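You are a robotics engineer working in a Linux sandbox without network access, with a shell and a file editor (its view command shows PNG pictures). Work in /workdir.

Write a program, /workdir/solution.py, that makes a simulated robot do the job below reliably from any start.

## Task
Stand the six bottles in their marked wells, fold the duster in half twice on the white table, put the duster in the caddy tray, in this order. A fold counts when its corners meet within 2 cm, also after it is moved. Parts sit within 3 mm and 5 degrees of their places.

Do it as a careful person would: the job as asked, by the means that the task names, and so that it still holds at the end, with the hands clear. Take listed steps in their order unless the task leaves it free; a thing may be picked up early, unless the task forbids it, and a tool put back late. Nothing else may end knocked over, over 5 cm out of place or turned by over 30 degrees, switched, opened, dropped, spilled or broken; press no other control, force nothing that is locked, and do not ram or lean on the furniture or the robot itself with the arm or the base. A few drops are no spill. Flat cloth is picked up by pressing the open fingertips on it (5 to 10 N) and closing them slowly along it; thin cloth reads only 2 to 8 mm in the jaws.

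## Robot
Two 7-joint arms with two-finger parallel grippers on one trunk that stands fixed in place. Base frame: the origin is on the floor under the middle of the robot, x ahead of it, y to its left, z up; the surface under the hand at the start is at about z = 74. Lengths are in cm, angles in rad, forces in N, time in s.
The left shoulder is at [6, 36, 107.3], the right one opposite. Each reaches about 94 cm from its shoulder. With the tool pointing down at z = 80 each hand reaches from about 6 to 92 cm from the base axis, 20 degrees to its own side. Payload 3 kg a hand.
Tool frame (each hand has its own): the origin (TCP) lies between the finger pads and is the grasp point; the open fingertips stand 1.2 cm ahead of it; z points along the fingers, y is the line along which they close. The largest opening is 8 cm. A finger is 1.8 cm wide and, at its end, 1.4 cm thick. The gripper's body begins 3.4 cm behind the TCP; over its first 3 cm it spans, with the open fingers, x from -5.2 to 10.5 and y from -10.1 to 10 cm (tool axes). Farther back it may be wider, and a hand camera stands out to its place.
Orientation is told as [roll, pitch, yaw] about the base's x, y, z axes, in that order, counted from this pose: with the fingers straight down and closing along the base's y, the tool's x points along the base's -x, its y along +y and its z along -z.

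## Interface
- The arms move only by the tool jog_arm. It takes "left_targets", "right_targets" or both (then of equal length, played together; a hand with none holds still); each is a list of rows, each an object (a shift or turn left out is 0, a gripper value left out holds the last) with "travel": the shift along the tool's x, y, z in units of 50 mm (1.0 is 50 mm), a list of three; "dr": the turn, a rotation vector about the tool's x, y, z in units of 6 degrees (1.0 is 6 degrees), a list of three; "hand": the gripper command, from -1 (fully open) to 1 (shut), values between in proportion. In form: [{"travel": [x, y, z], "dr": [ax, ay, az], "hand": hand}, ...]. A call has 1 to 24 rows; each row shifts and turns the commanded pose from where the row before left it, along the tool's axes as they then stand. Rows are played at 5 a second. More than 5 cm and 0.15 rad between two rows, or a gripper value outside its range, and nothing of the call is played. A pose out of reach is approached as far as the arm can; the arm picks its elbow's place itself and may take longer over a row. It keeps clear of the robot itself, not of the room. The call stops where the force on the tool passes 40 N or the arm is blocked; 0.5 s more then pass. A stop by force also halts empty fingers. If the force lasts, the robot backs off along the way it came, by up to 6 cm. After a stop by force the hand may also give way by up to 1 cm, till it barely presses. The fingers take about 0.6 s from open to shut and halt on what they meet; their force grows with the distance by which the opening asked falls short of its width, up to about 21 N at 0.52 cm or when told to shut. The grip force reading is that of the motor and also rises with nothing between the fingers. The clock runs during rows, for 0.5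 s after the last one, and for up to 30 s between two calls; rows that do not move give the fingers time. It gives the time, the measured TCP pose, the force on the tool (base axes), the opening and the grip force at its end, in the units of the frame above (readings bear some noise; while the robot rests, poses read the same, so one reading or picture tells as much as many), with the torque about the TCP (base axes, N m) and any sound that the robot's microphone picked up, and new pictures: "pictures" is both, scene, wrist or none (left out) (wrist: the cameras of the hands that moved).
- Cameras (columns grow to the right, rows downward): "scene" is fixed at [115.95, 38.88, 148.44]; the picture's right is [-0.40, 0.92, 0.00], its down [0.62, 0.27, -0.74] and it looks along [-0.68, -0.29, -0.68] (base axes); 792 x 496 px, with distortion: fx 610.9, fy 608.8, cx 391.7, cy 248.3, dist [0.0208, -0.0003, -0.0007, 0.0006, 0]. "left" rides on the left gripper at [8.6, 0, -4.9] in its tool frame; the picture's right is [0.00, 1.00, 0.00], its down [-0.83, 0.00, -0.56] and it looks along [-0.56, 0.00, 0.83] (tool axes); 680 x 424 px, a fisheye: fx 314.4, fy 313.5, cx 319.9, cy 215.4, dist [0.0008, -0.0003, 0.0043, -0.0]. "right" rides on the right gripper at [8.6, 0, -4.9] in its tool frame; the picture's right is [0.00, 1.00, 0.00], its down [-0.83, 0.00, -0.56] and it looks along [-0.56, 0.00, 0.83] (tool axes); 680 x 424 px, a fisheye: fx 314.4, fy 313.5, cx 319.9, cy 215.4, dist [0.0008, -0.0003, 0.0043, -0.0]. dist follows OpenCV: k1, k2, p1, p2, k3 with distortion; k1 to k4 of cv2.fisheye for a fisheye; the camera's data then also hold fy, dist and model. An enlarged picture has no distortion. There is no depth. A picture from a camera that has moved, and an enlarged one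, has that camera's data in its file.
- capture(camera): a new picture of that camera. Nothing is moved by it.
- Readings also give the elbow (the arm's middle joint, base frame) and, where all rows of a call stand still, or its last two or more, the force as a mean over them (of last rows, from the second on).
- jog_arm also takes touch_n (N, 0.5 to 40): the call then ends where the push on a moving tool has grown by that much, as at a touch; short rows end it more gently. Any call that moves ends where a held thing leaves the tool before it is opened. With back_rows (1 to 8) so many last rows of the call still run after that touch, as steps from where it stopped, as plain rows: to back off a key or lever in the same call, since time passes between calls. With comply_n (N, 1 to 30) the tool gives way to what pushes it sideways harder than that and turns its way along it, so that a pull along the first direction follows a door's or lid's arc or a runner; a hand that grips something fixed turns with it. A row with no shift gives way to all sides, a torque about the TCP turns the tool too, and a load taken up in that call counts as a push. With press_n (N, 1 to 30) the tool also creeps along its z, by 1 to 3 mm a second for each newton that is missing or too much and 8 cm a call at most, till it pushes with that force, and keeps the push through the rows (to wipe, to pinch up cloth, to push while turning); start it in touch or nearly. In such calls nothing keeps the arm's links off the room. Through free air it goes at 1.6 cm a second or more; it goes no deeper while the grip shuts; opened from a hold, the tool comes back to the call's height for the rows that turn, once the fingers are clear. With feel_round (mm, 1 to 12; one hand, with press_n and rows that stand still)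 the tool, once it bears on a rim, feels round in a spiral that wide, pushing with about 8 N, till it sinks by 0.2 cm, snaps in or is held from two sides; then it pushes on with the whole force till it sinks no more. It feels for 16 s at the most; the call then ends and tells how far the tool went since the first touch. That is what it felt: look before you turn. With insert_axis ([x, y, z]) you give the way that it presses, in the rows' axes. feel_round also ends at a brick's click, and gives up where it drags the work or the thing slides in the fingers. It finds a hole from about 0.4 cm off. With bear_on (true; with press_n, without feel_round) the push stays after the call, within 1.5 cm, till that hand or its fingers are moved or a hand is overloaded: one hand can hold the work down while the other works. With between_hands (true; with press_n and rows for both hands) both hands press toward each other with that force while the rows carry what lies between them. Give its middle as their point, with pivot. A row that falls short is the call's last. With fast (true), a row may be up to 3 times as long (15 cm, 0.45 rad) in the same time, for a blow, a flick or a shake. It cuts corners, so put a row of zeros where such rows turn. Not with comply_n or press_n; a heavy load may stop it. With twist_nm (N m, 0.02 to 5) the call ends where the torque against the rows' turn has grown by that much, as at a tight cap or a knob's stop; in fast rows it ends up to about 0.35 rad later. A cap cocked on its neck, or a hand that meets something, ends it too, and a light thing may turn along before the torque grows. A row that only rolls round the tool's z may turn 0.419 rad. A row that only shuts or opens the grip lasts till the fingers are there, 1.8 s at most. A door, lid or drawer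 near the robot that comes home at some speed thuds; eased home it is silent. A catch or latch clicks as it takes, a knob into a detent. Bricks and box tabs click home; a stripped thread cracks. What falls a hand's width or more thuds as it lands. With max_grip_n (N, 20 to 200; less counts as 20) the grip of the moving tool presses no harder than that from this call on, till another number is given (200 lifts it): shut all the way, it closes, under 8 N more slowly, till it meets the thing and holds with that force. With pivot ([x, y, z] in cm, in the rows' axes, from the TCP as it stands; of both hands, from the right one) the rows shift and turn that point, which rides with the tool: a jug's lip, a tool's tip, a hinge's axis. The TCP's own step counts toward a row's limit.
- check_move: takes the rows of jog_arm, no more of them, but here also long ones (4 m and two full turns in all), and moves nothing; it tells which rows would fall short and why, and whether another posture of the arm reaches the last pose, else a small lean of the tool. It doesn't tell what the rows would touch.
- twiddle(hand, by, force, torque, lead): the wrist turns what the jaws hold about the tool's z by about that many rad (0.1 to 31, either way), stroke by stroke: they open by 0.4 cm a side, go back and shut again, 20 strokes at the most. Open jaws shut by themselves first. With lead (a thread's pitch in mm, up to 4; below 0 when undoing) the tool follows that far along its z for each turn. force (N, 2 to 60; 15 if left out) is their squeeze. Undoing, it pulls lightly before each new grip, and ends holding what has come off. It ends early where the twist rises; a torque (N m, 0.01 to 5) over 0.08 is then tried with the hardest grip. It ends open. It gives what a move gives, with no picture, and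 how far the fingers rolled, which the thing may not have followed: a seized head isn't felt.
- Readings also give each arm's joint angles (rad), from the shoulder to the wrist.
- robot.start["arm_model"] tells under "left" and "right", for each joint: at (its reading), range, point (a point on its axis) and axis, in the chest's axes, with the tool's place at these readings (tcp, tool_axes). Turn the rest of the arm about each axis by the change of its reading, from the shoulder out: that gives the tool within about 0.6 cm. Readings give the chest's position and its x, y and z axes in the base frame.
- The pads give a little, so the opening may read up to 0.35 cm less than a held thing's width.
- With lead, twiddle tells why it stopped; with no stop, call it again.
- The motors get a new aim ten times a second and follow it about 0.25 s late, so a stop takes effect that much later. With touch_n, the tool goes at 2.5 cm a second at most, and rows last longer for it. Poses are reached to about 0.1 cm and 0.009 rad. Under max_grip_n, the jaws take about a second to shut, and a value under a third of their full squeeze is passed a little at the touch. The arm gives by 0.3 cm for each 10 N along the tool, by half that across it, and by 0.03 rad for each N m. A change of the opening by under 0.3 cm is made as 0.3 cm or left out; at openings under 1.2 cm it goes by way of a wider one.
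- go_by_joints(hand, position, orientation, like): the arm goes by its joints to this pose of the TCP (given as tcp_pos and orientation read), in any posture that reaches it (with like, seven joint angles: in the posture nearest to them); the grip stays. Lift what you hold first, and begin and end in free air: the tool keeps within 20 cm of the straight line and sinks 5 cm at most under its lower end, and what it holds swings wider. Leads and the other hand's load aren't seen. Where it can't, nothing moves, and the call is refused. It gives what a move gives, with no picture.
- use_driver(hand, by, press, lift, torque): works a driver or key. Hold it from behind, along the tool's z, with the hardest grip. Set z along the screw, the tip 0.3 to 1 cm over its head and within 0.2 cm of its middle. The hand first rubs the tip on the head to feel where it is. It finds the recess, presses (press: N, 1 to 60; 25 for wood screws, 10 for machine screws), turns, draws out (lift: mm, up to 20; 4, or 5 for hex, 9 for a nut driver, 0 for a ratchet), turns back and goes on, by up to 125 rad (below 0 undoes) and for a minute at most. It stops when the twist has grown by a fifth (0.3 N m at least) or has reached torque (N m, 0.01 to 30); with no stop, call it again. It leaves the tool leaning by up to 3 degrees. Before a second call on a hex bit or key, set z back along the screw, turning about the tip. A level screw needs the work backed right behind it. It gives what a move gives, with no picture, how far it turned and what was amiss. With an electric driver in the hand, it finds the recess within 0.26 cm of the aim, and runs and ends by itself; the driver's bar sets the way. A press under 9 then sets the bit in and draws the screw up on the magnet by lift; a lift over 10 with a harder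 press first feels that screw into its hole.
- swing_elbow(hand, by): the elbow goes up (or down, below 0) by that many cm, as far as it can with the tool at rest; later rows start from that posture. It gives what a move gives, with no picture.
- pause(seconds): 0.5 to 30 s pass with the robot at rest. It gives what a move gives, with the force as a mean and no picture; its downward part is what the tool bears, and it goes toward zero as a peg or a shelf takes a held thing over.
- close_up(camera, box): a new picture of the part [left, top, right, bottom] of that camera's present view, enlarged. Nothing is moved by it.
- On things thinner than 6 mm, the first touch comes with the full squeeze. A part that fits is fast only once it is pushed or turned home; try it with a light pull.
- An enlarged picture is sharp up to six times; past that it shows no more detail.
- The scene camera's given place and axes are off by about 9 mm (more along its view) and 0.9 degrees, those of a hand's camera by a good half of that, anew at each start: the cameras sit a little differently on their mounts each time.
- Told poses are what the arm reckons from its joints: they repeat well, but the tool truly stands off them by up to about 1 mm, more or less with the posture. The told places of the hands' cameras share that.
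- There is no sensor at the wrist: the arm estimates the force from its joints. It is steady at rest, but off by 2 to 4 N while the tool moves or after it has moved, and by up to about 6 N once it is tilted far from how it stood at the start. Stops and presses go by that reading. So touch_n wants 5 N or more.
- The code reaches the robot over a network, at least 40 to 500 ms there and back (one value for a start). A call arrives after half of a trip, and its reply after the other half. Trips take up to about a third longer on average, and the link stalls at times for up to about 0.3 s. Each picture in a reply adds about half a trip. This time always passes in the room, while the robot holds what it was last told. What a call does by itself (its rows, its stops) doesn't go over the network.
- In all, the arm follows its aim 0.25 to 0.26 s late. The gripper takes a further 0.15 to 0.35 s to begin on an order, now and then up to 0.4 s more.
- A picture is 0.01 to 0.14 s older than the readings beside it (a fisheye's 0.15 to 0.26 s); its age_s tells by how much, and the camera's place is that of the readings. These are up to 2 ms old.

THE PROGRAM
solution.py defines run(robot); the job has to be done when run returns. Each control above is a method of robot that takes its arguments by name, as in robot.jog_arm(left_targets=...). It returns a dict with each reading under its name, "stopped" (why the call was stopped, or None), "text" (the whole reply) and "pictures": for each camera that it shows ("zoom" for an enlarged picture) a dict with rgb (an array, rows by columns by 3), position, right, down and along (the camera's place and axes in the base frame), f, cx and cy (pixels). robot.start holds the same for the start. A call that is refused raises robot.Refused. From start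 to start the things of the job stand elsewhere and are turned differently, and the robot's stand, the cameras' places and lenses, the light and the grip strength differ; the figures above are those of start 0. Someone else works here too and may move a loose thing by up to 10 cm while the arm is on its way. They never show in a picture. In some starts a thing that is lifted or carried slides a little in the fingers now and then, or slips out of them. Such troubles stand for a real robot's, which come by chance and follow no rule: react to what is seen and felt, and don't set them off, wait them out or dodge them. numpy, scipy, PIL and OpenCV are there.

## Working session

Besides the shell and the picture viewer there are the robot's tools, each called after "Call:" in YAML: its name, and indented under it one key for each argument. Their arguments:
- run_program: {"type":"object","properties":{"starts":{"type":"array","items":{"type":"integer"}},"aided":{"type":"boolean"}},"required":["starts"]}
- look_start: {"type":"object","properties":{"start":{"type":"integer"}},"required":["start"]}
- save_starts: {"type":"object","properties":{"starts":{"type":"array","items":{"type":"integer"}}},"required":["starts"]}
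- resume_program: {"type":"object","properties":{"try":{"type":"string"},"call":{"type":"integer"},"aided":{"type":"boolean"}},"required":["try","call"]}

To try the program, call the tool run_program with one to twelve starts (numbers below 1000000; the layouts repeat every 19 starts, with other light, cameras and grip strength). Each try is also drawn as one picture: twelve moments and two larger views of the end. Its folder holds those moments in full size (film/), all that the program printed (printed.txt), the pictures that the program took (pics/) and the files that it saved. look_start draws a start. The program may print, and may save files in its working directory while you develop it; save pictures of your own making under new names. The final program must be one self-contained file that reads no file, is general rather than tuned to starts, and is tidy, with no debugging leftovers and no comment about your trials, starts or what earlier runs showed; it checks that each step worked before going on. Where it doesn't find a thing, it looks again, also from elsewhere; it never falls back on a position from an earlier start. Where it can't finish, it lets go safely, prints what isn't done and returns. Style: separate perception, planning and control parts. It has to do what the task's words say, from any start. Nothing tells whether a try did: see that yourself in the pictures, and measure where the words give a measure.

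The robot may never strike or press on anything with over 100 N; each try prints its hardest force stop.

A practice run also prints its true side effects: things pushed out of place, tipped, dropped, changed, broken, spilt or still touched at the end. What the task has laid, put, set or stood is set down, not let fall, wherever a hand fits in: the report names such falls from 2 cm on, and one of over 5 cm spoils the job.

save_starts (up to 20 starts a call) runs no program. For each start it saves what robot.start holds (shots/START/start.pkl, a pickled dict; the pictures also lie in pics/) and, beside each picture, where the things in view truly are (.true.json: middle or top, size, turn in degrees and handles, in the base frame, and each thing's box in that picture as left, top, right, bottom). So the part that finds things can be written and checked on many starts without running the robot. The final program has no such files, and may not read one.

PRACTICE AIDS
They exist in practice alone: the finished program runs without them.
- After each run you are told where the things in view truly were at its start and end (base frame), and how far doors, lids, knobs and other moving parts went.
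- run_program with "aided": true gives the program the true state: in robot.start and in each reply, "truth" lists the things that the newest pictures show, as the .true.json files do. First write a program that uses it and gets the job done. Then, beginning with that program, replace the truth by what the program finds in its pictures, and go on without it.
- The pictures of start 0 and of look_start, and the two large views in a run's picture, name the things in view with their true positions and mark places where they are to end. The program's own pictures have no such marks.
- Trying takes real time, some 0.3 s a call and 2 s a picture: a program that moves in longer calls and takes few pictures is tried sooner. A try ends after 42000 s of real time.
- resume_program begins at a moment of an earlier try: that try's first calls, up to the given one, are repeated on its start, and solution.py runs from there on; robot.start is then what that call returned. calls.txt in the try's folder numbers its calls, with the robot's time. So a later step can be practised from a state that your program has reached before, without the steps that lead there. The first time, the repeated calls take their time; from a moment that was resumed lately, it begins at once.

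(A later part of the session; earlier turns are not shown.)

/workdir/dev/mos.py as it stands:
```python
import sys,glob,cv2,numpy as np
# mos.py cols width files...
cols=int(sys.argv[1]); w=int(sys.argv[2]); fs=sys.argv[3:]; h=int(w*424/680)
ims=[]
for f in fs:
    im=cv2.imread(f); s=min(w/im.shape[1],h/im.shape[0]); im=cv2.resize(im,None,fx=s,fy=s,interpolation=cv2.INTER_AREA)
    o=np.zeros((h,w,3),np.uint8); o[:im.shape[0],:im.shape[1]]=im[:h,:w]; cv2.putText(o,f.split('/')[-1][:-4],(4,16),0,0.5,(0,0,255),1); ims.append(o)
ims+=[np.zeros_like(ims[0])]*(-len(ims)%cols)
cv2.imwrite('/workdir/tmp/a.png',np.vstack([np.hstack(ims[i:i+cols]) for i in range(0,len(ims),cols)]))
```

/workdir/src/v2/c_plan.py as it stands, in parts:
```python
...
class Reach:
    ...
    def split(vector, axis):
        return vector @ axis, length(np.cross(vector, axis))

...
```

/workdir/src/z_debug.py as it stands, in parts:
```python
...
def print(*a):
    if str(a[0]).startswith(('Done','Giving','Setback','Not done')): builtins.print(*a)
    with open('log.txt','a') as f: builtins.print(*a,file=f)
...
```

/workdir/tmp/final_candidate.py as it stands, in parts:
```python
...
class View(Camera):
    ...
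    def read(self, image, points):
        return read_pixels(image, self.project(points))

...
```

Call:
run_program:
  starts: [362055,305648,699493,284585,941482,454443,483980,507553,577201,551273]
  aided: false

```text
start 362055: the program ran to its end; ended at 415 s after 187 calls; force stops 0; side effects: none; picture: runs/049_start362055/film.png
truly, at the start (base frame, cm): wood oil bottle middle [54.4, 22.4, 78.3], turned -165.0 degrees; door cleaner bottle middle [72.7, 24.2, 78.3], turned -46.0 degrees; navy paint bottle middle [42.8, 24.2, 77.8], turned -32.0 degrees; grey paint bottle middle [88.8, 24.2, 77.8], turned 18.0 degrees; cherry stain bottle middle [63.9, 19.5, 78.0], turned 109.0 degrees; wood glue bottle middle [49.0, 23.1, 78.3], turned 174.0 degrees; duster middle [72.7, 0.3, 74.1], its own corners [[85.9, 16.3, 74.1], [56.7, 13.5, 74.2], [59.3, -16.1, 74.1], [88.9, -13.1, 74.2]], 100% lying open; white table top [84.0, -6.0, 74.0], turned -180.0 degrees; caddy tray top [39.5, 0.8, 74.6], turned -180.0 degrees; leaflet middle [56.7, -26.2, 87.3], turned -176.0 degrees; paint sample block middle [95.7, -4.5, 74.9], turned -87.0 degrees; care caddy middle [39.5, 3.3, 75.5], turned -180.0 degrees
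truly, at the end (base frame, cm): wood oil bottle middle [49.7, 13.8, 78.9], turned -165.0 degrees; door cleaner bottle middle [45.1, 13.9, 78.9], turned -46.0 degrees; navy paint bottle middle [40.9, 13.9, 78.4], turned -16.0 degrees; grey paint bottle middle [36.7, 13.9, 78.4], turned 18.0 degrees; cherry stain bottle middle [32.7, 13.9, 78.6], turned 108.0 degrees; wood glue bottle middle [28.8, 13.9, 78.9], turned 172.0 degrees; duster middle [39.4, 0.9, 75.0], its own corners [[46.6, 8.0, 75.0], [46.5, 7.8, 75.2], [46.0, 7.8, 74.7], [46.7, 7.4, 74.8]], 26% lying open; white table top [84.0, -6.0, 74.0], turned -180.0 degrees; caddy tray top [39.5, 0.9, 74.6], turned 180.0 degrees; leaflet middle [56.7, -26.2, 87.3], turned -176.0 degrees; care caddy middle [39.5, 3.3, 75.5], turned 180.0 degrees
truly, parts that move: brown mailer right inner wall turns from 90 (shut) to 0 (open) degrees: 0 at the start, 0 to 0 on the way, 0 at the end; brown mailer right wall top turns from 90 (shut) to 0 (open) degrees: 0 at the start, 0 to 0 on the way, 0 at the end; brown mailer right front ear turns from 90 (shut) to 0 (open) degrees: -0 at the start, -0 to -0 on the way, -0 at the end; brown mailer right outer wall turns from 90 (shut) to 0 (open) degrees: -0 at the start, -0 to -0 on the way, -0 at the end; brown mailer right back ear turns from 90 (shut) to 0 (open) degrees: 0 at the start, 0 to 0 on the way, 0 at the end; brown mailer front wall turns from 90 (shut) to 0 (open) degrees: 0 at the start, 0 to 0 on the way, 0 at the end; brown mailer right lid wing turns from 90 (shut) to 0 (open) degrees: 0 at the start, 0 to 0 on the way, 0 at the end
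Done: the bottles stand in their wells and the folded duster lies in the tray.

start 305648: the program ran to its end; ended at 403 s after 188 calls; force stops 0; side effects: none; picture: runs/049_start305648/film.png
truly, at the start (base frame, cm): wood oil bottle middle [63.6, 22.1, 78.3], turned 143.0 degrees; door cleaner bottle middle [73.8, 19.8, 78.3], turned -166.0 degrees; navy paint bottle middle [36.5, 23.2, 77.8], turned 143.0 degrees; grey paint bottle middle [88.9, 16.2, 77.8], turned 62.0 degrees; cherry stain bottle middle [42.4, 19.6, 78.0], turned -120.0 degrees; wood glue bottle middle [56.0, 19.0, 78.3], turned -178.0 degrees; duster middle [71.7, -0.3, 74.1], its own corners [[88.5, 11.8, 74.1], [59.6, 16.6, 74.2], [54.6, -12.7, 74.1], [84.0, -17.4, 74.2]], 100% lying open; white table top [84.0, -6.0, 74.0], turned -180.0 degrees; caddy tray top [39.5, 0.8, 74.6], turned -180.0 degrees; leaflet middle [56.1, -26.9, 87.3], turned 174.0 degrees; care caddy middle [39.5, 3.3, 75.5], turned -180.0 degrees; paint sample block middle [95.7, -4.5, 74.9], turned -87.0 degrees
truly, at the end (base frame, cm): wood oil bottle middle [49.6, 13.8, 78.9], turned 144.0 degrees; door cleaner bottle middle [45.1, 13.9, 78.9], turned -168.0 degrees; navy paint bottle middle [40.8, 13.9, 78.4], turned 114.0 degrees; grey paint bottle middle [36.7, 13.8, 78.4], turned 62.0 degrees; cherry stain bottle middle [32.6, 13.8, 78.6], turned -123.0 degrees; wood glue bottle middle [28.8, 13.8, 78.9], turned -177.0 degrees; duster middle [39.0, 1.0, 75.0], its own corners [[46.4, 8.0, 75.0], [46.2, 7.9, 75.2], [45.7, 7.8, 74.7], [46.4, 7.5, 74.8]], 25% lying open; white table top [84.0, -6.0, 74.0], turned -180.0 degrees; caddy tray top [39.5, 0.9, 74.6], turned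 -180.0 degrees; leaflet middle [56.1, -26.9, 87.3], turned 174.0 degrees; care caddy middle [39.5, 3.3, 75.5], turned -180.0 degrees
truly, parts that move: brown mailer right inner wall turns from 90 (shut) to 0 (open) degrees: 0 at the start, 0 to 0 on the way, 0 at the end; brown mailer right wall top turns from 90 (shut) to 0 (open) degrees: 0 at the start, 0 to 0 on the way, 0 at the end; brown mailer right front ear turns from 90 (shut) to 0 (open) degrees: -0 at the start, -0 to -0 on the way, -0 at the end; brown mailer right outer wall turns from 90 (shut) to 0 (open) degrees: -0 at the start, -0 to -0 on the way, -0 at the end; brown mailer right back ear turns from 90 (shut) to 0 (open) degrees: 0 at the start, 0 to 0 on the way, 0 at the end; brown mailer right lid wing turns from 90 (shut) to 0 (open) degrees: 0 at the start, 0 to 0 on the way, 0 at the end
Done: the bottles stand in their wells and the folded duster lies in the tray.

start 699493: the program ran to its end; ended at 367 s after 173 calls; force stops 0; side effects: none; picture: runs/049_start699493/film.png
truly, at the start (base frame, cm): wood oil bottle middle [66.0, 21.0, 78.3], turned 144.0 degrees; door cleaner bottle middle [83.8, 19.0, 78.3], turned 2.0 degrees; navy paint bottle middle [35.8, 20.8, 77.8], turned 168.0 degrees; grey paint bottle middle [81.1, 24.3, 77.8], turned 74.0 degrees; cherry stain bottle middle [44.6, 20.6, 78.0], turned -162.0 degrees; wood glue bottle middle [49.7, 19.8, 78.3], turned 180.0 degrees; duster middle [73.2, 0.3, 74.1], its own corners [[88.2, 14.6, 74.1], [58.9, 15.4, 74.2], [57.9, -14.3, 74.1], [87.7, -15.0, 74.2]], 100% lying open; white table top [84.0, -6.0, 74.0], turned -180.0 degrees; caddy tray top [39.5, 0.8, 74.6], turned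 -180.0 degrees; leaflet middle [58.6, -28.0, 87.3], turned -176.0 degrees; care caddy middle [39.5, 3.3, 75.5], turned -180.0 degrees; paint sample block middle [95.7, -4.5, 74.9], turned -87.0 degrees
truly, at the end (base frame, cm): wood oil bottle middle [49.6, 13.8, 78.9], turned 144.0 degrees; door cleaner bottle middle [45.2, 13.8, 78.9], turned 3.0 degrees; navy paint bottle middle [40.9, 13.7, 78.4], turned 169.0 degrees; grey paint bottle middle [36.7, 13.7, 78.4], turned 14.0 degrees; cherry stain bottle middle [32.7, 13.8, 78.6], turned -163.0 degrees; wood glue bottle middle [28.7, 13.8, 78.9], turned -180.0 degrees; duster middle [39.3, 0.6, 75.0], its own corners [[46.8, 7.5, 75.0], [46.6, 7.3, 75.3], [45.9, 7.5, 74.7], [46.5, 7.5, 74.9]], 27% lying open; white table top [84.0, -6.0, 74.0], turned -180.0 degrees; caddy tray top [39.5, 0.8, 74.6], turned -180.0 degrees; leaflet middle [58.6, -28.0, 87.3], turned -176.0 degrees; care caddy middle [39.5, 3.3, 75.5], turned -180.0 degrees
truly, parts that move: brown mailer right inner wall turns from 90 (shut) to 0 (open) degrees: 0 at the start, 0 to 0 on the way, 0 at the end; brown mailer right wall top turns from 90 (shut) to 0 (open) degrees: 0 at the start, 0 to 0 on the way, 0 at the end; brown mailer right front ear turns from 90 (shut) to 0 (open) degrees: -0 at the start, -0 to -0 on the way, -0 at the end; brown mailer right outer wall turns from 90 (shut) to 0 (open) degrees: -0 at the start, -0 to -0 on the way, -0 at the end; brown mailer right back ear turns from 90 (shut) to 0 (open) degrees: 0 at the start, 0 to 0 on the way, 0 at the end; brown mailer right lid wing turns from 90 (shut) to 0 (open) degrees: 0 at the start, 0 to 0 on the way, 0 at the end
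Done: the bottles stand in their wells and the folded duster lies in the tray.

start 284585: the program ran to its end; ended at 383 s after 194 calls; force stops 0; side effects: none; picture: runs/049_start284585/film.png
truly, at the start (base frame, cm): wood oil bottle middle [54.0, 25.2, 78.3], turned -176.0 degrees; door cleaner bottle middle [70.3, 25.5, 78.3], turned -132.0 degrees; navy paint bottle middle [38.7, 28.0, 77.8], turned -74.0 degrees; grey paint bottle middle [88.1, 19.4, 77.8], turned 60.0 degrees; cherry stain bottle middle [62.3, 28.3, 78.0], turned 10.0 degrees; wood glue bottle middle [45.5, 25.8, 78.3], turned -170.0 degrees; duster middle [71.7, 4.5, 74.1], its own corners [[84.8, 20.6, 74.1], [55.6, 17.6, 74.2], [58.4, -11.9, 74.1], [88.0, -8.8, 74.2]], 100% lying open; white table top [84.0, -1.0, 74.0], turned -180.0 degrees; caddy tray top [39.5, 5.8, 74.6], turned -180.0 degrees; care caddy middle [39.5, 8.3, 75.5], turned -180.0 degrees; leaflet middle [61.6, -25.3, 87.3], turned -179.0 degrees
truly, at the end (base frame, cm): wood oil bottle middle [49.6, 18.7, 78.9], turned -175.0 degrees; door cleaner bottle middle [45.0, 18.7, 78.9], turned -131.0 degrees; navy paint bottle middle [40.8, 18.7, 78.4], turned -74.0 degrees; grey paint bottle middle [36.7, 18.7, 78.4], turned 60.0 degrees; cherry stain bottle middle [32.7, 18.7, 78.6], turned 11.0 degrees; wood glue bottle middle [28.8, 18.7, 78.9], turned 130.0 degrees; duster middle [39.0, 5.9, 75.0], its own corners [[46.1, 13.1, 75.0], [45.8, 13.0, 75.3], [45.6, 13.0, 74.7], [46.1, 12.8, 74.8]], 25% lying open; white table top [84.0, -1.0, 74.0], turned -180.0 degrees; caddy tray top [39.5, 5.8, 74.6], turned 180.0 degrees; leaflet middle [61.6, -25.3, 87.3], turned -179.0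 degrees; care caddy middle [39.5, 8.2, 75.5], turned 180.0 degrees
truly, parts that move: brown mailer right inner wall turns from 90 (shut) to 0 (open) degrees: 0 at the start, 0 to 0 on the way, 0 at the end; brown mailer right wall top turns from 90 (shut) to 0 (open) degrees: 0 at the start, 0 to 0 on the way, 0 at the end; brown mailer right front ear turns from 90 (shut) to 0 (open) degrees: -0 at the start, -0 to -0 on the way, -0 at the end; brown mailer right outer wall turns from 90 (shut) to 0 (open) degrees: -0 at the start, -0 to -0 on the way, -0 at the end; brown mailer right back ear turns from 90 (shut) to 0 (open) degrees: 0 at the start, 0 to 0 on the way, 0 at the end; brown mailer right lid wing turns from 90 (shut) to 0 (open) degrees: 0 at the start, 0 to 0 on the way, 0 at the end
Done: the bottles stand in their wells and the folded duster lies in the tray.

start 941482: the program ran to its end; ended at 542 s after 257 calls; force stops 0; side effects: none; picture: runs/049_start941482/film.png
truly, at the start (base frame, cm): wood oil bottle middle [58.7, 18.7, 78.3], turned 179.0 degrees; door cleaner bottle middle [92.1, 19.4, 78.3], turned 148.0 degrees; navy paint bottle middle [33.7, 21.6, 77.8], turned -68.0 degrees; grey paint bottle middle [68.8, 22.1, 77.8], turned 62.0 degrees; cherry stain bottle middle [75.9, 22.3, 78.0], turned -144.0 degrees; wood glue bottle middle [40.8, 22.3, 78.3], turned 156.0 degrees; duster middle [71.9, -1.3, 74.1], its own corners [[88.2, 11.6, 74.1], [59.1, 15.0, 74.2], [55.3, -14.4, 74.1], [84.9, -17.9, 74.2]], 100% lying open; white table top [84.0, -6.0, 74.0], turned -180.0 degrees; caddy tray top [39.5, 0.9, 74.6], turned -180.0 degrees; leaflet middle [50.7, -27.3, 87.3], turned -177.0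 degrees; care caddy middle [39.5, 3.3, 75.5], turned -180.0 degrees
truly, at the end (base frame, cm): wood oil bottle middle [49.6, 13.8, 78.9], turned 178.0 degrees; door cleaner bottle middle [45.0, 13.9, 78.9], turned -169.0 degrees; navy paint bottle middle [40.8, 13.8, 78.4], turned -68.0 degrees; grey paint bottle middle [36.7, 13.8, 78.4], turned 59.0 degrees; cherry stain bottle middle [32.6, 13.8, 78.6], turned -144.0 degrees; wood glue bottle middle [28.7, 13.8, 78.9], turned -173.0 degrees; duster middle [39.0, 0.8, 75.0], its own corners [[46.4, 7.8, 75.0], [46.1, 7.6, 75.4], [45.8, 7.5, 74.7], [46.1, 7.6, 74.9]], 26% lying open; white table top [84.0, -6.0, 74.0], turned -180.0 degrees; caddy tray top [39.5, 0.9, 74.6], turned -180.0 degrees; leaflet middle [50.7, -27.3, 87.3], turned -177.0 degrees; care caddy middle [39.5, 3.3, 75.5], turned -180.0 degrees
truly, parts that move: brown mailer right inner wall turns from 90 (shut) to 0 (open) degrees: 0 at the start, 0 to 0 on the way, 0 at the end; brown mailer right wall top turns from 90 (shut) to 0 (open) degrees: 0 at the start, 0 to 0 on the way, 0 at the end; brown mailer right front ear turns from 90 (shut) to 0 (open) degrees: -0 at the start, -0 to -0 on the way, -0 at the end; brown mailer right outer wall turns from 90 (shut) to 0 (open) degrees: -0 at the start, -0 to -0 on the way, -0 at the end; brown mailer right back ear turns from 90 (shut) to 0 (open) degrees: 0 at the start, 0 to 0 on the way, 0 at the end; brown mailer front wall turns from 90 (shut) to 0 (open) degrees: 0 at the start, 0 to 0 on the way, 0 at the end; brown mailer right lid wing turns from 90 (shut) to 0 (open) degrees: 0 at the start, 0 to 0 on the way, 0 at the end
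Setback: the hand lost what it held
Done: the bottles stand in their wells and the folded duster lies in the tray.

start 454443: the program ran to its end; ended at 360 s after 189 calls; force stops 0; side effects: none; picture: runs/049_start454443/film.png
truly, at the start (base frame, cm): wood oil bottle middle [57.6, 19.0, 78.3], turned 159.0 degrees; door cleaner bottle middle [88.3, 14.6, 78.3], turned -172.0 degrees; navy paint bottle middle [33.4, 19.9, 77.8], turned -74.0 degrees; grey paint bottle middle [76.8, 22.5, 77.8], turned 131.0 degrees; cherry stain bottle middle [63.7, 23.2, 78.0], turned 103.0 degrees; wood glue bottle middle [40.9, 20.9, 78.3], turned 151.0 degrees; duster middle [72.0, -0.7, 74.1], its own corners [[85.1, 15.4, 74.1], [56.0, 12.5, 74.2], [58.7, -17.1, 74.1], [88.3, -14.1, 74.2]], 100% lying open; white table top [84.0, -6.0, 74.0], turned -180.0 degrees; caddy tray top [39.5, 0.8, 74.6], turned -180.0 degrees; leaflet middle [51.9, -27.7, 87.3], turned -177.0 degrees; care caddy middle [39.5, 3.3, 75.5], turned -180.0 degrees
truly, at the end (base frame, cm): wood oil bottle middle [49.6, 13.8, 78.9], turned 159.0 degrees; door cleaner bottle middle [45.0, 13.8, 78.9], turned -171.0 degrees; navy paint bottle middle [40.7, 13.8, 78.4], turned -75.0 degrees; grey paint bottle middle [36.7, 13.8, 78.4], turned 131.0 degrees; cherry stain bottle middle [32.7, 13.7, 78.6], turned 103.0 degrees; wood glue bottle middle [28.8, 13.7, 78.9], turned 152.0 degrees; duster middle [39.3, 0.9, 75.0], its own corners [[46.6, 8.0, 75.0], [46.5, 7.9, 75.2], [45.8, 7.7, 74.7], [46.4, 7.5, 74.8]], 26% lying open; white table top [84.0, -6.0, 74.0], turned -180.0 degrees; caddy tray top [39.5, 0.8, 74.6], turned -180.0 degrees; leaflet middle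 [51.9, -27.7, 87.3], turned -177.0 degrees; care caddy middle [39.5, 3.3, 75.5], turned -180.0 degrees
truly, parts that move: brown mailer right inner wall turns from 90 (shut) to 0 (open) degrees: 0 at the start, 0 to 0 on the way, 0 at the end; brown mailer right wall top turns from 90 (shut) to 0 (open) degrees: 0 at the start, 0 to 0 on the way, 0 at the end; brown mailer right front ear turns from 90 (shut) to 0 (open) degrees: -0 at the start, -0 to -0 on the way, -0 at the end; brown mailer right outer wall turns from 90 (shut) to 0 (open) degrees: -0 at the start, -0 to -0 on the way, -0 at the end; brown mailer right back ear turns from 90 (shut) to 0 (open) degrees: 0 at the start, 0 to 0 on the way, 0 at the end; brown mailer right lid wing turns from 90 (shut) to 0 (open) degrees: 0 at the start, 0 to 0 on the way, 0 at the end
Done: the bottles stand in their wells and the folded duster lies in the tray.

start 483980: the program ran to its end; ended at 365 s after 167 calls; force stops 0; side effects: none; picture: runs/049_start483980/film.png
truly, at the start (base frame, cm): wood oil bottle middle [69.5, 11.6, 78.3], turned -85.0 degrees; door cleaner bottle middle [40.8, 10.9, 78.3], turned -34.0 degrees; navy paint bottle middle [26.0, 13.3, 77.8], turned -81.0 degrees; grey paint bottle middle [78.2, 13.1, 77.8], turned 18.0 degrees; cherry stain bottle middle [55.5, 12.4, 78.0], turned 68.0 degrees; wood glue bottle middle [50.5, 14.0, 78.3], turned -167.0 degrees; duster middle [74.6, -8.9, 74.1], its own corners [[88.7, 6.3, 74.1], [59.4, 5.3, 74.2], [60.3, -24.4, 74.1], [90.0, -23.3, 74.2]], 100% lying open; white table top [84.0, -16.0, 74.0], turned -180.0 degrees; caddy tray top [39.5, -9.1, 74.6], turned -180.0 degrees; leaflet middle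 [46.5, -38.5, 87.3], turned -177.0 degrees; care caddy middle [39.5, -6.7, 75.5], turned -180.0 degrees
truly, at the end (base frame, cm): wood oil bottle middle [49.6, 3.8, 78.9], turned -84.0 degrees; door cleaner bottle middle [45.0, 3.8, 78.9], turned -33.0 degrees; navy paint bottle middle [40.8, 3.7, 78.4], turned -81.0 degrees; grey paint bottle middle [36.7, 3.8, 78.4], turned 18.0 degrees; cherry stain bottle middle [32.6, 3.8, 78.6], turned 68.0 degrees; wood glue bottle middle [28.8, 3.8, 78.9], turned -167.0 degrees; duster middle [39.4, -9.3, 75.0], its own corners [[46.8, -2.2, 75.0], [46.6, -2.4, 75.3], [46.0, -2.7, 74.7], [46.6, -2.8, 74.8]], 27% lying open; white table top [84.0, -16.0, 74.0], turned -180.0 degrees; caddy tray top [39.5, -9.1, 74.6], turned -180.0 degrees; leaflet middle [46.5, -38.5, 87.3], turned -177.0 degrees
truly, parts that move: brown mailer right inner wall turns from 90 (shut) to 0 (open) degrees: 0 at the start, 0 to 0 on the way, 0 at the end; brown mailer right wall top turns from 90 (shut) to 0 (open) degrees: 0 at the start, 0 to 0 on the way, 0 at the end; brown mailer right front ear turns from 90 (shut) to 0 (open) degrees: -0 at the start, -0 to -0 on the way, -0 at the end; brown mailer right outer wall turns from 90 (shut) to 0 (open) degrees: -0 at the start, -0 to -0 on the way, -0 at the end; brown mailer right back ear turns from 90 (shut) to 0 (open) degrees: 0 at the start, 0 to 0 on the way, 0 at the end; brown mailer right lid wing turns from 90 (shut) to 0 (open) degrees: 0 at the start, 0 to 0 on the way, 0 at the end
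Done: the bottles stand in their wells and the folded duster lies in the tray.

start 507553: the program ran to its end; ended at 383 s after 173 calls; force stops 0; side effects: none; picture: runs/049_start507553/film.png
truly, at the start (base frame, cm): wood oil bottle middle [34.9, 21.8, 78.3], turned -55.0 degrees; door cleaner bottle middle [84.0, 22.0, 78.3], turned -142.0 degrees; navy paint bottle middle [44.2, 21.5, 77.8], turned 180.0 degrees; grey paint bottle middle [68.6, 20.3, 77.8], turned -175.0 degrees; cherry stain bottle middle [58.1, 20.8, 78.0], turned 145.0 degrees; wood glue bottle middle [53.4, 22.5, 78.3], turned 162.0 degrees; duster middle [73.6, -0.4, 74.1], its own corners [[86.1, 16.2, 74.1], [57.1, 12.2, 74.2], [60.9, -17.2, 74.1], [90.4, -13.2, 74.2]], 100% lying open; white table top [84.0, -6.0, 74.0], turned -180.0 degrees; caddy tray top [39.5, 0.9, 74.6], turned -180.0 degrees; leaflet middle [52.3, -28.6, 87.3], turned 177.0 degrees; care caddy middle [39.5, 3.3, 75.5], turned -180.0 degrees
truly, at the end (base frame, cm): wood oil bottle middle [49.6, 13.8, 78.9], turned -56.0 degrees; door cleaner bottle middle [45.0, 13.8, 78.9], turned -143.0 degrees; navy paint bottle middle [40.7, 13.8, 78.4], turned 180.0 degrees; grey paint bottle middle [36.7, 13.7, 78.4], turned -174.0 degrees; cherry stain bottle middle [32.6, 13.7, 78.6], turned 145.0 degrees; wood glue bottle middle [28.7, 13.7, 78.9], turned -124.0 degrees; duster middle [39.4, 0.5, 75.0], its own corners [[47.5, 6.5, 75.1], [47.4, 6.3, 75.3], [46.1, 7.5, 74.7], [47.0, 6.9, 74.9]], 26% lying open; white table top [84.0, -6.0, 74.0], turned -180.0 degrees; caddy tray top [39.5, 0.8, 74.6], turned -180.0 degrees; leaflet middle [52.3, -28.6, 87.3], turned 177.0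 degrees; care caddy middle [39.5, 3.3, 75.5], turned -180.0 degrees
truly, parts that move: brown mailer right inner wall turns from 90 (shut) to 0 (open) degrees: 0 at the start, 0 to 0 on the way, 0 at the end; brown mailer right wall top turns from 90 (shut) to 0 (open) degrees: 0 at the start, 0 to 0 on the way, 0 at the end; brown mailer right front ear turns from 90 (shut) to 0 (open) degrees: -0 at the start, -0 to -0 on the way, -0 at the end; brown mailer right outer wall turns from 90 (shut) to 0 (open) degrees: -0 at the start, -0 to -0 on the way, -0 at the end; brown mailer right back ear turns from 90 (shut) to 0 (open) degrees: 0 at the start, 0 to 0 on the way, 0 at the end; brown mailer front wall turns from 90 (shut) to 0 (open) degrees: 0 at the start, 0 to 0 on the way, 0 at the end; brown mailer right lid wing turns from 90 (shut) to 0 (open) degrees: 0 at the start, 0 to 0 on the way, 0 at the end
Done: the bottles stand in their wells and the folded duster lies in the tray.

start 577201: the program ran to its end; ended at 392 s after 172 calls; force stops 0; side effects: none; picture: runs/049_start577201/film.png
truly, at the start (base frame, cm): wood oil bottle middle [63.5, 20.3, 78.3], turned 177.0 degrees; door cleaner bottle middle [69.1, 19.8, 78.3], turned -100.0 degrees; navy paint bottle middle [30.7, 20.5, 77.8], turned 26.0 degrees; grey paint bottle middle [79.6, 19.3, 77.8], turned -15.0 degrees; cherry stain bottle middle [54.0, 21.7, 78.0], turned 157.0 degrees; wood glue bottle middle [48.1, 24.3, 78.3], turned 165.0 degrees; duster middle [71.2, -0.4, 74.1], its own corners [[87.3, 12.7, 74.1], [58.2, 15.8, 74.2], [54.8, -13.7, 74.1], [84.4, -16.8, 74.2]], 100% lying open; white table top [84.0, -6.0, 74.0], turned -180.0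 degrees; caddy tray top [39.5, 0.8, 74.6], turned -180.0 degrees; leaflet middle [51.8, -27.9, 87.3], turned 176.0 degrees; care caddy middle [39.5, 3.3, 75.5], turned -180.0 degrees
truly, at the end (base frame, cm): wood oil bottle middle [49.6, 13.8, 78.9], turned 177.0 degrees; door cleaner bottle middle [45.0, 13.8, 78.9], turned -101.0 degrees; navy paint bottle middle [40.7, 13.8, 78.4], turned 27.0 degrees; grey paint bottle middle [36.7, 13.7, 78.4], turned -15.0 degrees; cherry stain bottle middle [32.7, 13.9, 78.6], turned 157.0 degrees; wood glue bottle middle [28.7, 13.9, 78.9], turned 167.0 degrees; duster middle [39.0, 0.7, 75.0], its own corners [[46.5, 7.7, 75.0], [46.4, 7.6, 75.3], [45.5, 7.3, 74.7], [46.4, 7.0, 74.8]], 25% lying open; white table top [84.0, -6.0, 74.0], turned -180.0 degrees; caddy tray top [39.5, 0.8, 74.6], turned -180.0 degrees; leaflet middle [51.8, -27.9, 87.3], turned 176.0 degrees; care caddy middle [39.5, 3.3, 75.5], turned -180.0 degrees
truly, parts that move: brown mailer right inner wall turns from 90 (shut) to 0 (open) degrees: 0 at the start, 0 to 0 on the way, 0 at the end; brown mailer right wall top turns from 90 (shut) to 0 (open) degrees: 0 at the start, 0 to 0 on the way, 0 at the end; brown mailer right front ear turns from 90 (shut) to 0 (open) degrees: -0 at the start, -0 to -0 on the way, -0 at the end; brown mailer right outer wall turns from 90 (shut) to 0 (open) degrees: -0 at the start, -0 to -0 on the way, -0 at the end; brown mailer right back ear turns from 90 (shut) to 0 (open) degrees: 0 at the start, 0 to 0 on the way, 0 at the end; brown mailer right lid wing turns from 90 (shut) to 0 (open) degrees: 0 at the start, 0 to 0 on the way, 0 at the end
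Done: the bottles stand in their wells and the folded duster lies in the tray.

start 551273: the program ran to its end; ended at 365 s after 169 calls; force stops 0; side effects: none; picture: runs/049_start551273/film.png
truly, at the start (base frame, cm): wood oil bottle middle [57.2, 13.3, 78.3], turned -175.0 degrees; door cleaner bottle middle [69.8, 16.9, 78.3], turned -132.0 degrees; navy paint bottle middle [42.8, 16.6, 77.8], turned -74.0 degrees; grey paint bottle middle [58.4, 18.6, 77.8], turned 62.0 degrees; cherry stain bottle middle [63.4, 16.7, 78.0], turned -177.0 degrees; wood glue bottle middle [48.2, 19.1, 78.3], turned -170.0 degrees; duster middle [73.3, -5.1, 74.1], its own corners [[83.8, 12.8, 74.1], [55.4, 5.4, 74.2], [62.7, -23.4, 74.1], [91.5, -15.8, 74.2]], 100% lying open; white table top [84.0, -11.0, 74.0], turned -180.0 degrees; caddy tray top [39.5, -4.2, 74.6], turned -180.0 degrees; leaflet middle [49.3, -32.0, 87.3], turned 172.0 degrees; care caddy middle [39.5, -1.7, 75.5], turned -180.0 degrees
truly, at the end (base frame, cm): wood oil bottle middle [49.6, 8.8, 78.9], turned 154.0 degrees; door cleaner bottle middle [45.0, 8.8, 78.9], turned -131.0 degrees; navy paint bottle middle [40.7, 8.8, 78.4], turned -75.0 degrees; grey paint bottle middle [36.8, 8.8, 78.4], turned 61.0 degrees; cherry stain bottle middle [32.6, 8.7, 78.6], turned -177.0 degrees; wood glue bottle middle [28.7, 8.8, 78.9], turned -169.0 degrees; duster middle [40.0, -4.1, 75.0], its own corners [[47.0, 3.4, 74.9], [46.8, 3.4, 75.2], [45.6, 3.6, 74.7], [47.1, 2.5, 74.7]], 26% lying open; white table top [84.0, -11.0, 74.0], turned -180.0 degrees; caddy tray top [39.5, -4.2, 74.6], turned -180.0 degrees; leaflet middle [49.3, -32.0, 87.3], turned 172.0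 degrees
truly, parts that move: brown mailer right inner wall turns from 90 (shut) to 0 (open) degrees: 0 at the start, 0 to 0 on the way, 0 at the end; brown mailer right wall top turns from 90 (shut) to 0 (open) degrees: 0 at the start, 0 to 0 on the way, 0 at the end; brown mailer right front ear turns from 90 (shut) to 0 (open) degrees: -0 at the start, -0 to -0 on the way, -0 at the end; brown mailer right outer wall turns from 90 (shut) to 0 (open) degrees: -0 at the start, -0 to -0 on the way, -0 at the end; brown mailer right back ear turns from 90 (shut) to 0 (open) degrees: 0 at the start, 0 to 0 on the way, 0 at the end; brown mailer right lid wing turns from 90 (shut) to 0 (open) degrees: 0 at the start, 0 to 0 on the way, 0 at the end
Done: the bottles stand in their wells and the folded duster lies in the tray.
```

```bash
cd /workdir && cat dev/dus.py; cat > dev/corners.py <<'EOF'
import re,glob,sys,numpy as np,itertools,json
np.set_printoptions(precision=1,suppress=True,linewidth=200,sign='+',floatmode='fixed')
T=[];R=[]
for f in sorted(sum((glob.glob(f'/workdir/runs/{p}*/log.txt') for p in sys.argv[1:]),[])):
    t=open(f).read()
    c=[np.array(json.loads(m)) for m in re.findall(r'\] cloth .*\n\s+true (\[\[.*?\]\])',t)]
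    if len(c)<4 or 'Done' not in t: continue
    strip,pk,tr=c[-3:]
    sp=lambda c:max((np.linalg.norm(c[i]-c[j]),'ABCD'[i]+'ABCD'[j]) for i,j in itertools.combinations(range(4),2))
    # along (away from 2nd crease), across (away from 1st crease)
    p=np.c_[-pk[:,1],pk[:,0]]; q=tr[:,:2]; p=p-p[3]; q=q-q[3]; s=np.c_[-strip[:,1],strip[:,0]]
    T.append(p);R.append(q)
    print(f.split('/')[-2][:3],f.split('start')[1][:3],'strip B-A',s[1]-s[0],'C-D',s[2]-s[3],'| table',*p[:3],'%.1f %s'%sp(pk),'| tray',*q[:3],'%.1f %s'%sp(tr))
for n,X in (('table',T),('tray',R)): print(n,'mean',np.mean(X,0)[:3].round(2).tolist(),'sd',np.std(X,0)[:3].round(2).tolist())
EOF
python dev/corners.py 046 047 048; ls runs/049_start507553/pics | tail -8; ls runs/049_start551273/pics | tail -8
```

```text
import sys,re,glob,numpy as np
for d in sorted(sum((glob.glob(f'/workdir/runs/{p}*') for p in sys.argv[1:]),[])):
    try: t=open(d+'/log.txt').read()
    except OSError: continue
    e=re.findall(r'survey edge (\S+)',t)
    if not e: continue
    edge=round(float(e[-1])); out=d.split('/')[-1].replace('start','').ljust(10); stage=0
    for m in re.finditer(r'\] (cloth|lower end) .*\n\s+true (\[\[.*?\]\]) top (\S+)|clamped \[(.*?)\] (\S+)',t):
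        if m[4]: out+=f' gap {m[5]}'; stage+=1; first=True; continue
        c=np.array(eval(m[2])); L=lambda i,j:np.linalg.norm(c[i]-c[j]); sp=max(L(i,j) for i in range(4) for j in range(4))
        if m[1]=='lower end':
            if first: out+=f' lifted AB {L(0,1):.1f}'; first=False
        elif sp>35: pass
        elif sp>20: out+=f' | arc {c[2:,1].mean()+29.6-edge:.1f} droop {74.1-c[0,2]:.1f},{74.1-c[1,2]:.1f} AB {L(0,1):.1f}'
        elif stage==1: out+=f' | low {c[2:,1].mean()-edge:.1f} dA {c[0,1]-c[2:,1].mean():.1f} dB {c[1,1]-c[2:,1].mean():.1f} spread {sp:.1f} top {float(m[3])-74:.1f}'; stage=1.5
        elif stage==2.5: out+=f' | TRAY {sp:.1f} top {float(m[3])-74.6:.1f}'; stage=9
    if '|' in out: print(out)
046 100 strip B-A [+0.0 -0.6] C-D [+0.0 -0.2] | table [+0.2 -0.4] [+0.0 -0.8] [+0.0 -0.2] 0.9 BD | tray [+0.1 +0.2] [+0.0 +0.0] [-0.6 +0.1] 0.9 BC
046 101 strip B-A [+0.0 -0.5] C-D [+0.2 -0.4] | table [+0.5 -0.4] [+0.0 -0.5] [+0.2 -0.3] 0.8 BD | tray [+0.2 +0.1] [-0.1 +0.0] [-0.5 +0.3] 0.8 AC
046 102 strip B-A [+0.0 -0.5] C-D [+0.3 -0.6] | table [+0.2 -0.2] [-0.1 -0.5] [+0.2 -0.5] 0.8 BD | tray [+0.1 +0.1] [+0.0 -0.1] [-0.5 -0.1] 0.8 BC
046 103 strip B-A [+0.0 -0.4] C-D [+0.3 -0.6] | table [+0.2 -0.3] [-0.4 -0.4] [+0.1 -0.5] 0.9 BC | tray [+0.1 +0.3] [-0.1 +0.1] [-0.7 +0.2] 0.9 BC
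046 105 strip B-A [-0.1 -0.6] C-D [+0.2 -0.5] | table [+0.9 -0.3] [+0.9 -0.7] [+0.1 -0.4] 1.2 BD | tray [-0.1 +0.2] [-0.1 -0.1] [-1.0 +0.3] 1.2 BC
046 106 strip B-A [-0.1 -0.8] C-D [-0.2 -0.2] | table [+0.3 -0.2] [+0.1 -0.6] [-0.1 -0.2] 0.7 BC | tray [-0.1 +0.5] [-0.3 +0.4] [-0.9 +0.4] 1.0 CD
046 107 strip B-A [-0.2 -0.7] C-D [+0.0 -0.2] | table [+0.5 -0.2] [+0.3 -0.6] [+0.0 -0.2] 0.9 BC | tray [+0.1 +0.6] [+0.0 +0.5] [-0.9 +0.6] 1.1 CD
046 108 strip B-A [-0.1 -0.7] C-D [+0.0 -0.3] | table [+0.4 +0.2] [-0.1 +0.1] [+0.0 -0.3] 0.7 BC | tray [+0.2 +0.3] [+0.0 +0.1] [-0.5 +0.1] 0.8 AC
046 109 strip B-A [-0.1 -0.7] C-D [+0.0 -0.4] | table [+0.1 -0.2] [-0.1 -0.6] [+0.0 -0.4] 0.9 BD | tray [+0.1 +0.4] [+0.0 +0.2] [-0.7 +0.2] 1.0 BC
046 110 strip B-A [+0.0 -0.5] C-D [+0.3 -0.5] | table [+0.6 -0.5] [+0.1 -0.5] [+0.2 -0.4] 0.8 AD | tray [+0.6 -0.3] [+0.2 -0.3] [-0.3 +0.0] 1.0 AC
046 111 strip B-A [-0.1 -0.7] C-D [+0.1 -0.5] | table [+0.5 -0.4] [+0.1 -0.7] [+0.2 -0.4] 0.9 BD | tray [+0.4 +0.0] [+0.3 -0.2] [-0.5 +0.1] 1.0 BC
047 104 strip B-A [+0.2 -0.4] C-D [+0.0 -0.5] | table [+0.5 -0.6] [+0.0 -0.8] [+0.1 -0.6] 1.0 BD | tray [+0.4 +0.0] [+0.2 -0.2] [-0.5 -0.1] 1.0 BC
047 112 strip B-A [+0.0 -0.6] C-D [+0.2 -0.6] | table [+0.7 -0.2] [+0.3 -0.5] [+0.2 -0.5] 0.8 AD | tray [+0.0 +0.9] [-0.1 +0.8] [-0.8 +0.4] 1.0 AC
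047 113 strip B-A [+0.1 -0.3] C-D [+0.4 -0.6] | table [+0.6 +0.2] [+0.1 +0.1] [+0.3 -0.4] 0.8 BC | tray [-0.1 +1.0] [-0.3 +0.9] [-1.2 +1.0] 1.6 CD
047 114 strip B-A [-0.1 -0.6] C-D [+0.1 -0.4] | table [+0.9 -0.1] [+0.9 -0.6] [+0.1 -0.3] 1.2 BD | tray [+0.1 -0.1] [+0.0 -0.3] [-0.9 +0.3] 1.2 BC
047 115 strip B-A [+0.0 -0.7] C-D [-0.1 -0.3] | table [+0.8 +0.1] [+0.8 -0.5] [+0.0 -0.3] 1.1 BC | tray [+0.0 +0.0] [-0.1 -0.3] [-1.0 +0.4] 1.3 BC
047 116 strip B-A [+0.1 -0.1] C-D [+0.3 -0.4] | table [+0.4 -0.5] [-0.1 -0.4] [+0.3 -0.4] 0.7 BC | tray [+0.2 +0.2] [+0.0 +0.1] [-0.4 -0.1] 0.7 BC
047 117 strip B-A [+0.0 -0.5] C-D [+0.1 -0.4] | table [+0.9 -0.3] [+0.7 -0.7] [+0.1 -0.4] 1.1 BD | tray [-0.1 -0.1] [-0.1 -0.4] [-1.1 +0.2] 1.3 BC
047 118 strip B-A [-0.1 -0.6] C-D [+0.2 -0.4] | table [+0.4 -0.5] [+0.2 -0.8] [+0.2 -0.4] 1.0 BD | tray [+0.6 -0.4] [+0.5 -0.5] [-0.5 +0.2] 1.3 BC
047 119 strip B-A [+0.0 -0.5] C-D [+0.1 -0.3] | table [+0.2 -0.3] [-0.2 -0.5] [+0.1 -0.3] 0.8 BD | tray [+0.4 -0.2] [+0.2 -0.4] [-0.5 +0.2] 1.1 BC
047 120 strip B-A [-0.1 -0.5] C-D [+0.1 -0.4] | table [+0.7 -0.3] [+0.4 -0.6] [+0.1 -0.4] 0.9 BD | tray [-0.1 +0.9] [-0.3 +0.9] [-0.9 +0.4] 1.1 BD
047 121 strip B-A [-0.1 -0.7] C-D [+0.0 -0.5] | table [+0.9 -0.1] [+0.8 -0.7] [+0.1 -0.6] 1.2 BD | tray [+0.1 +0.4] [-0.2 +0.4] [-1.1 +0.3] 1.2 AC
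047 122 strip B-A [-0.2 -0.8] C-D [+0.0 -0.4] | table [+0.8 -0.4] [+0.7 -0.9] [-0.1 -0.4] 1.2 BD | tray [-0.1 +0.2] [-0.2 -0.2] [-0.9 +0.1] 1.0 BC
048 123 strip B-A [+1.5 -0.3] C-D [+0.2 -0.9] | table [+0.1 -0.1] [-1.1 -0.4] [+0.2 -0.7] 1.5 BC | tray [+0.0 +0.1] [-0.6 +0.0] [-0.8 +0.0] 0.9 AC
048 124 strip B-A [-0.1 -0.5] C-D [+0.3 -0.5] | table [+0.6 -0.1] [+0.4 -0.5] [+0.2 -0.4] 0.8 BD | tray [-0.2 +0.8] [-0.3 +0.7] [-1.1 +0.5] 1.2 CD
048 125 strip B-A [-0.1 -0.5] C-D [+0.1 -0.4] | table [+0.0 +0.0] [-0.4 -0.2] [+0.2 -0.4] 0.8 BC | tray [+0.1 +0.3] [-0.2 +0.1] [-0.7 +0.5] 0.9 CD
048 126 strip B-A [-0.2 -0.7] C-D [+0.1 -0.5] | table [+0.6 -0.3] [+0.5 -0.8] [+0.1 -0.5] 1.1 BD | tray [+0.1 +0.7] [+0.0 +0.5] [-1.1 +0.9] 1.4 CD
048 127 strip B-A [+0.2 -0.3] C-D [+0.1 -0.3] | table [+0.3 +0.0] [-0.1 +0.0] [+0.2 -0.3] 0.7 BC | tray [+0.0 +0.9] [-0.2 +0.8] [-0.6 +0.3] 1.0 BD
048 128 strip B-A [+0.0 -0.6] C-D [+0.1 -0.3] | table [+0.5 -0.3] [+0.1 -0.4] [+0.1 -0.3] 0.7 AD | tray [+0.3 +0.0] [+0.0 +0.0] [-0.4 +0.4] 0.9 AC
048 129 strip B-A [-0.1 -0.6] C-D [+0.0 -0.2] | table [+0.6 -0.3] [+0.4 -0.6] [+0.0 -0.2] 0.8 BD | tray [+0.0 +0.7] [-0.1 +0.6] [-1.1 +0.8] 1.4 CD
048 130 strip B-A [-0.1 -0.5] C-D [+0.0 -0.3] | table [+0.6 +0.0] [+0.4 -0.3] [+0.1 -0.3] 0.7 BC | tray [-0.2 +0.9] [-0.3 +0.8] [-1.1 +0.7] 1.3 CD
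table mean [[0.5, -0.23], [0.18, -0.51], [0.11, -0.38]] sd [[0.25, 0.2], [0.43, 0.25], [0.1, 0.12]]
tray mean [[0.1, 0.31], [-0.07, 0.16], [-0.77, 0.31]] sd [[0.21, 0.38], [0.21, 0.42], [0.26, 0.28]]
187_left.json
187_left.png
190_left.json
190_left.png
206_left.json
206_left.png
208_left.json
208_left.png
183_left.json
183_left.png
185_left.json
185_left.png
201_left.json
201_left.png
203_left.json
203_left.png
```

```bash
cd /workdir && md5sum solution.py tmp/final_candidate.py && python dev/mos.py 2 680 runs/049_start507553/pics/187_left.png runs/049_start507553/pics/206_left.png runs/049_start551273/pics/183_left.png runs/049_start551273/pics/201_left.png && echo ok
```

```text
aad41ed95b1d62253d59a44aa2f1e6cb  solution.py
aad41ed95b1d62253d59a44aa2f1e6cb  tmp/final_candidate.py
ok
```

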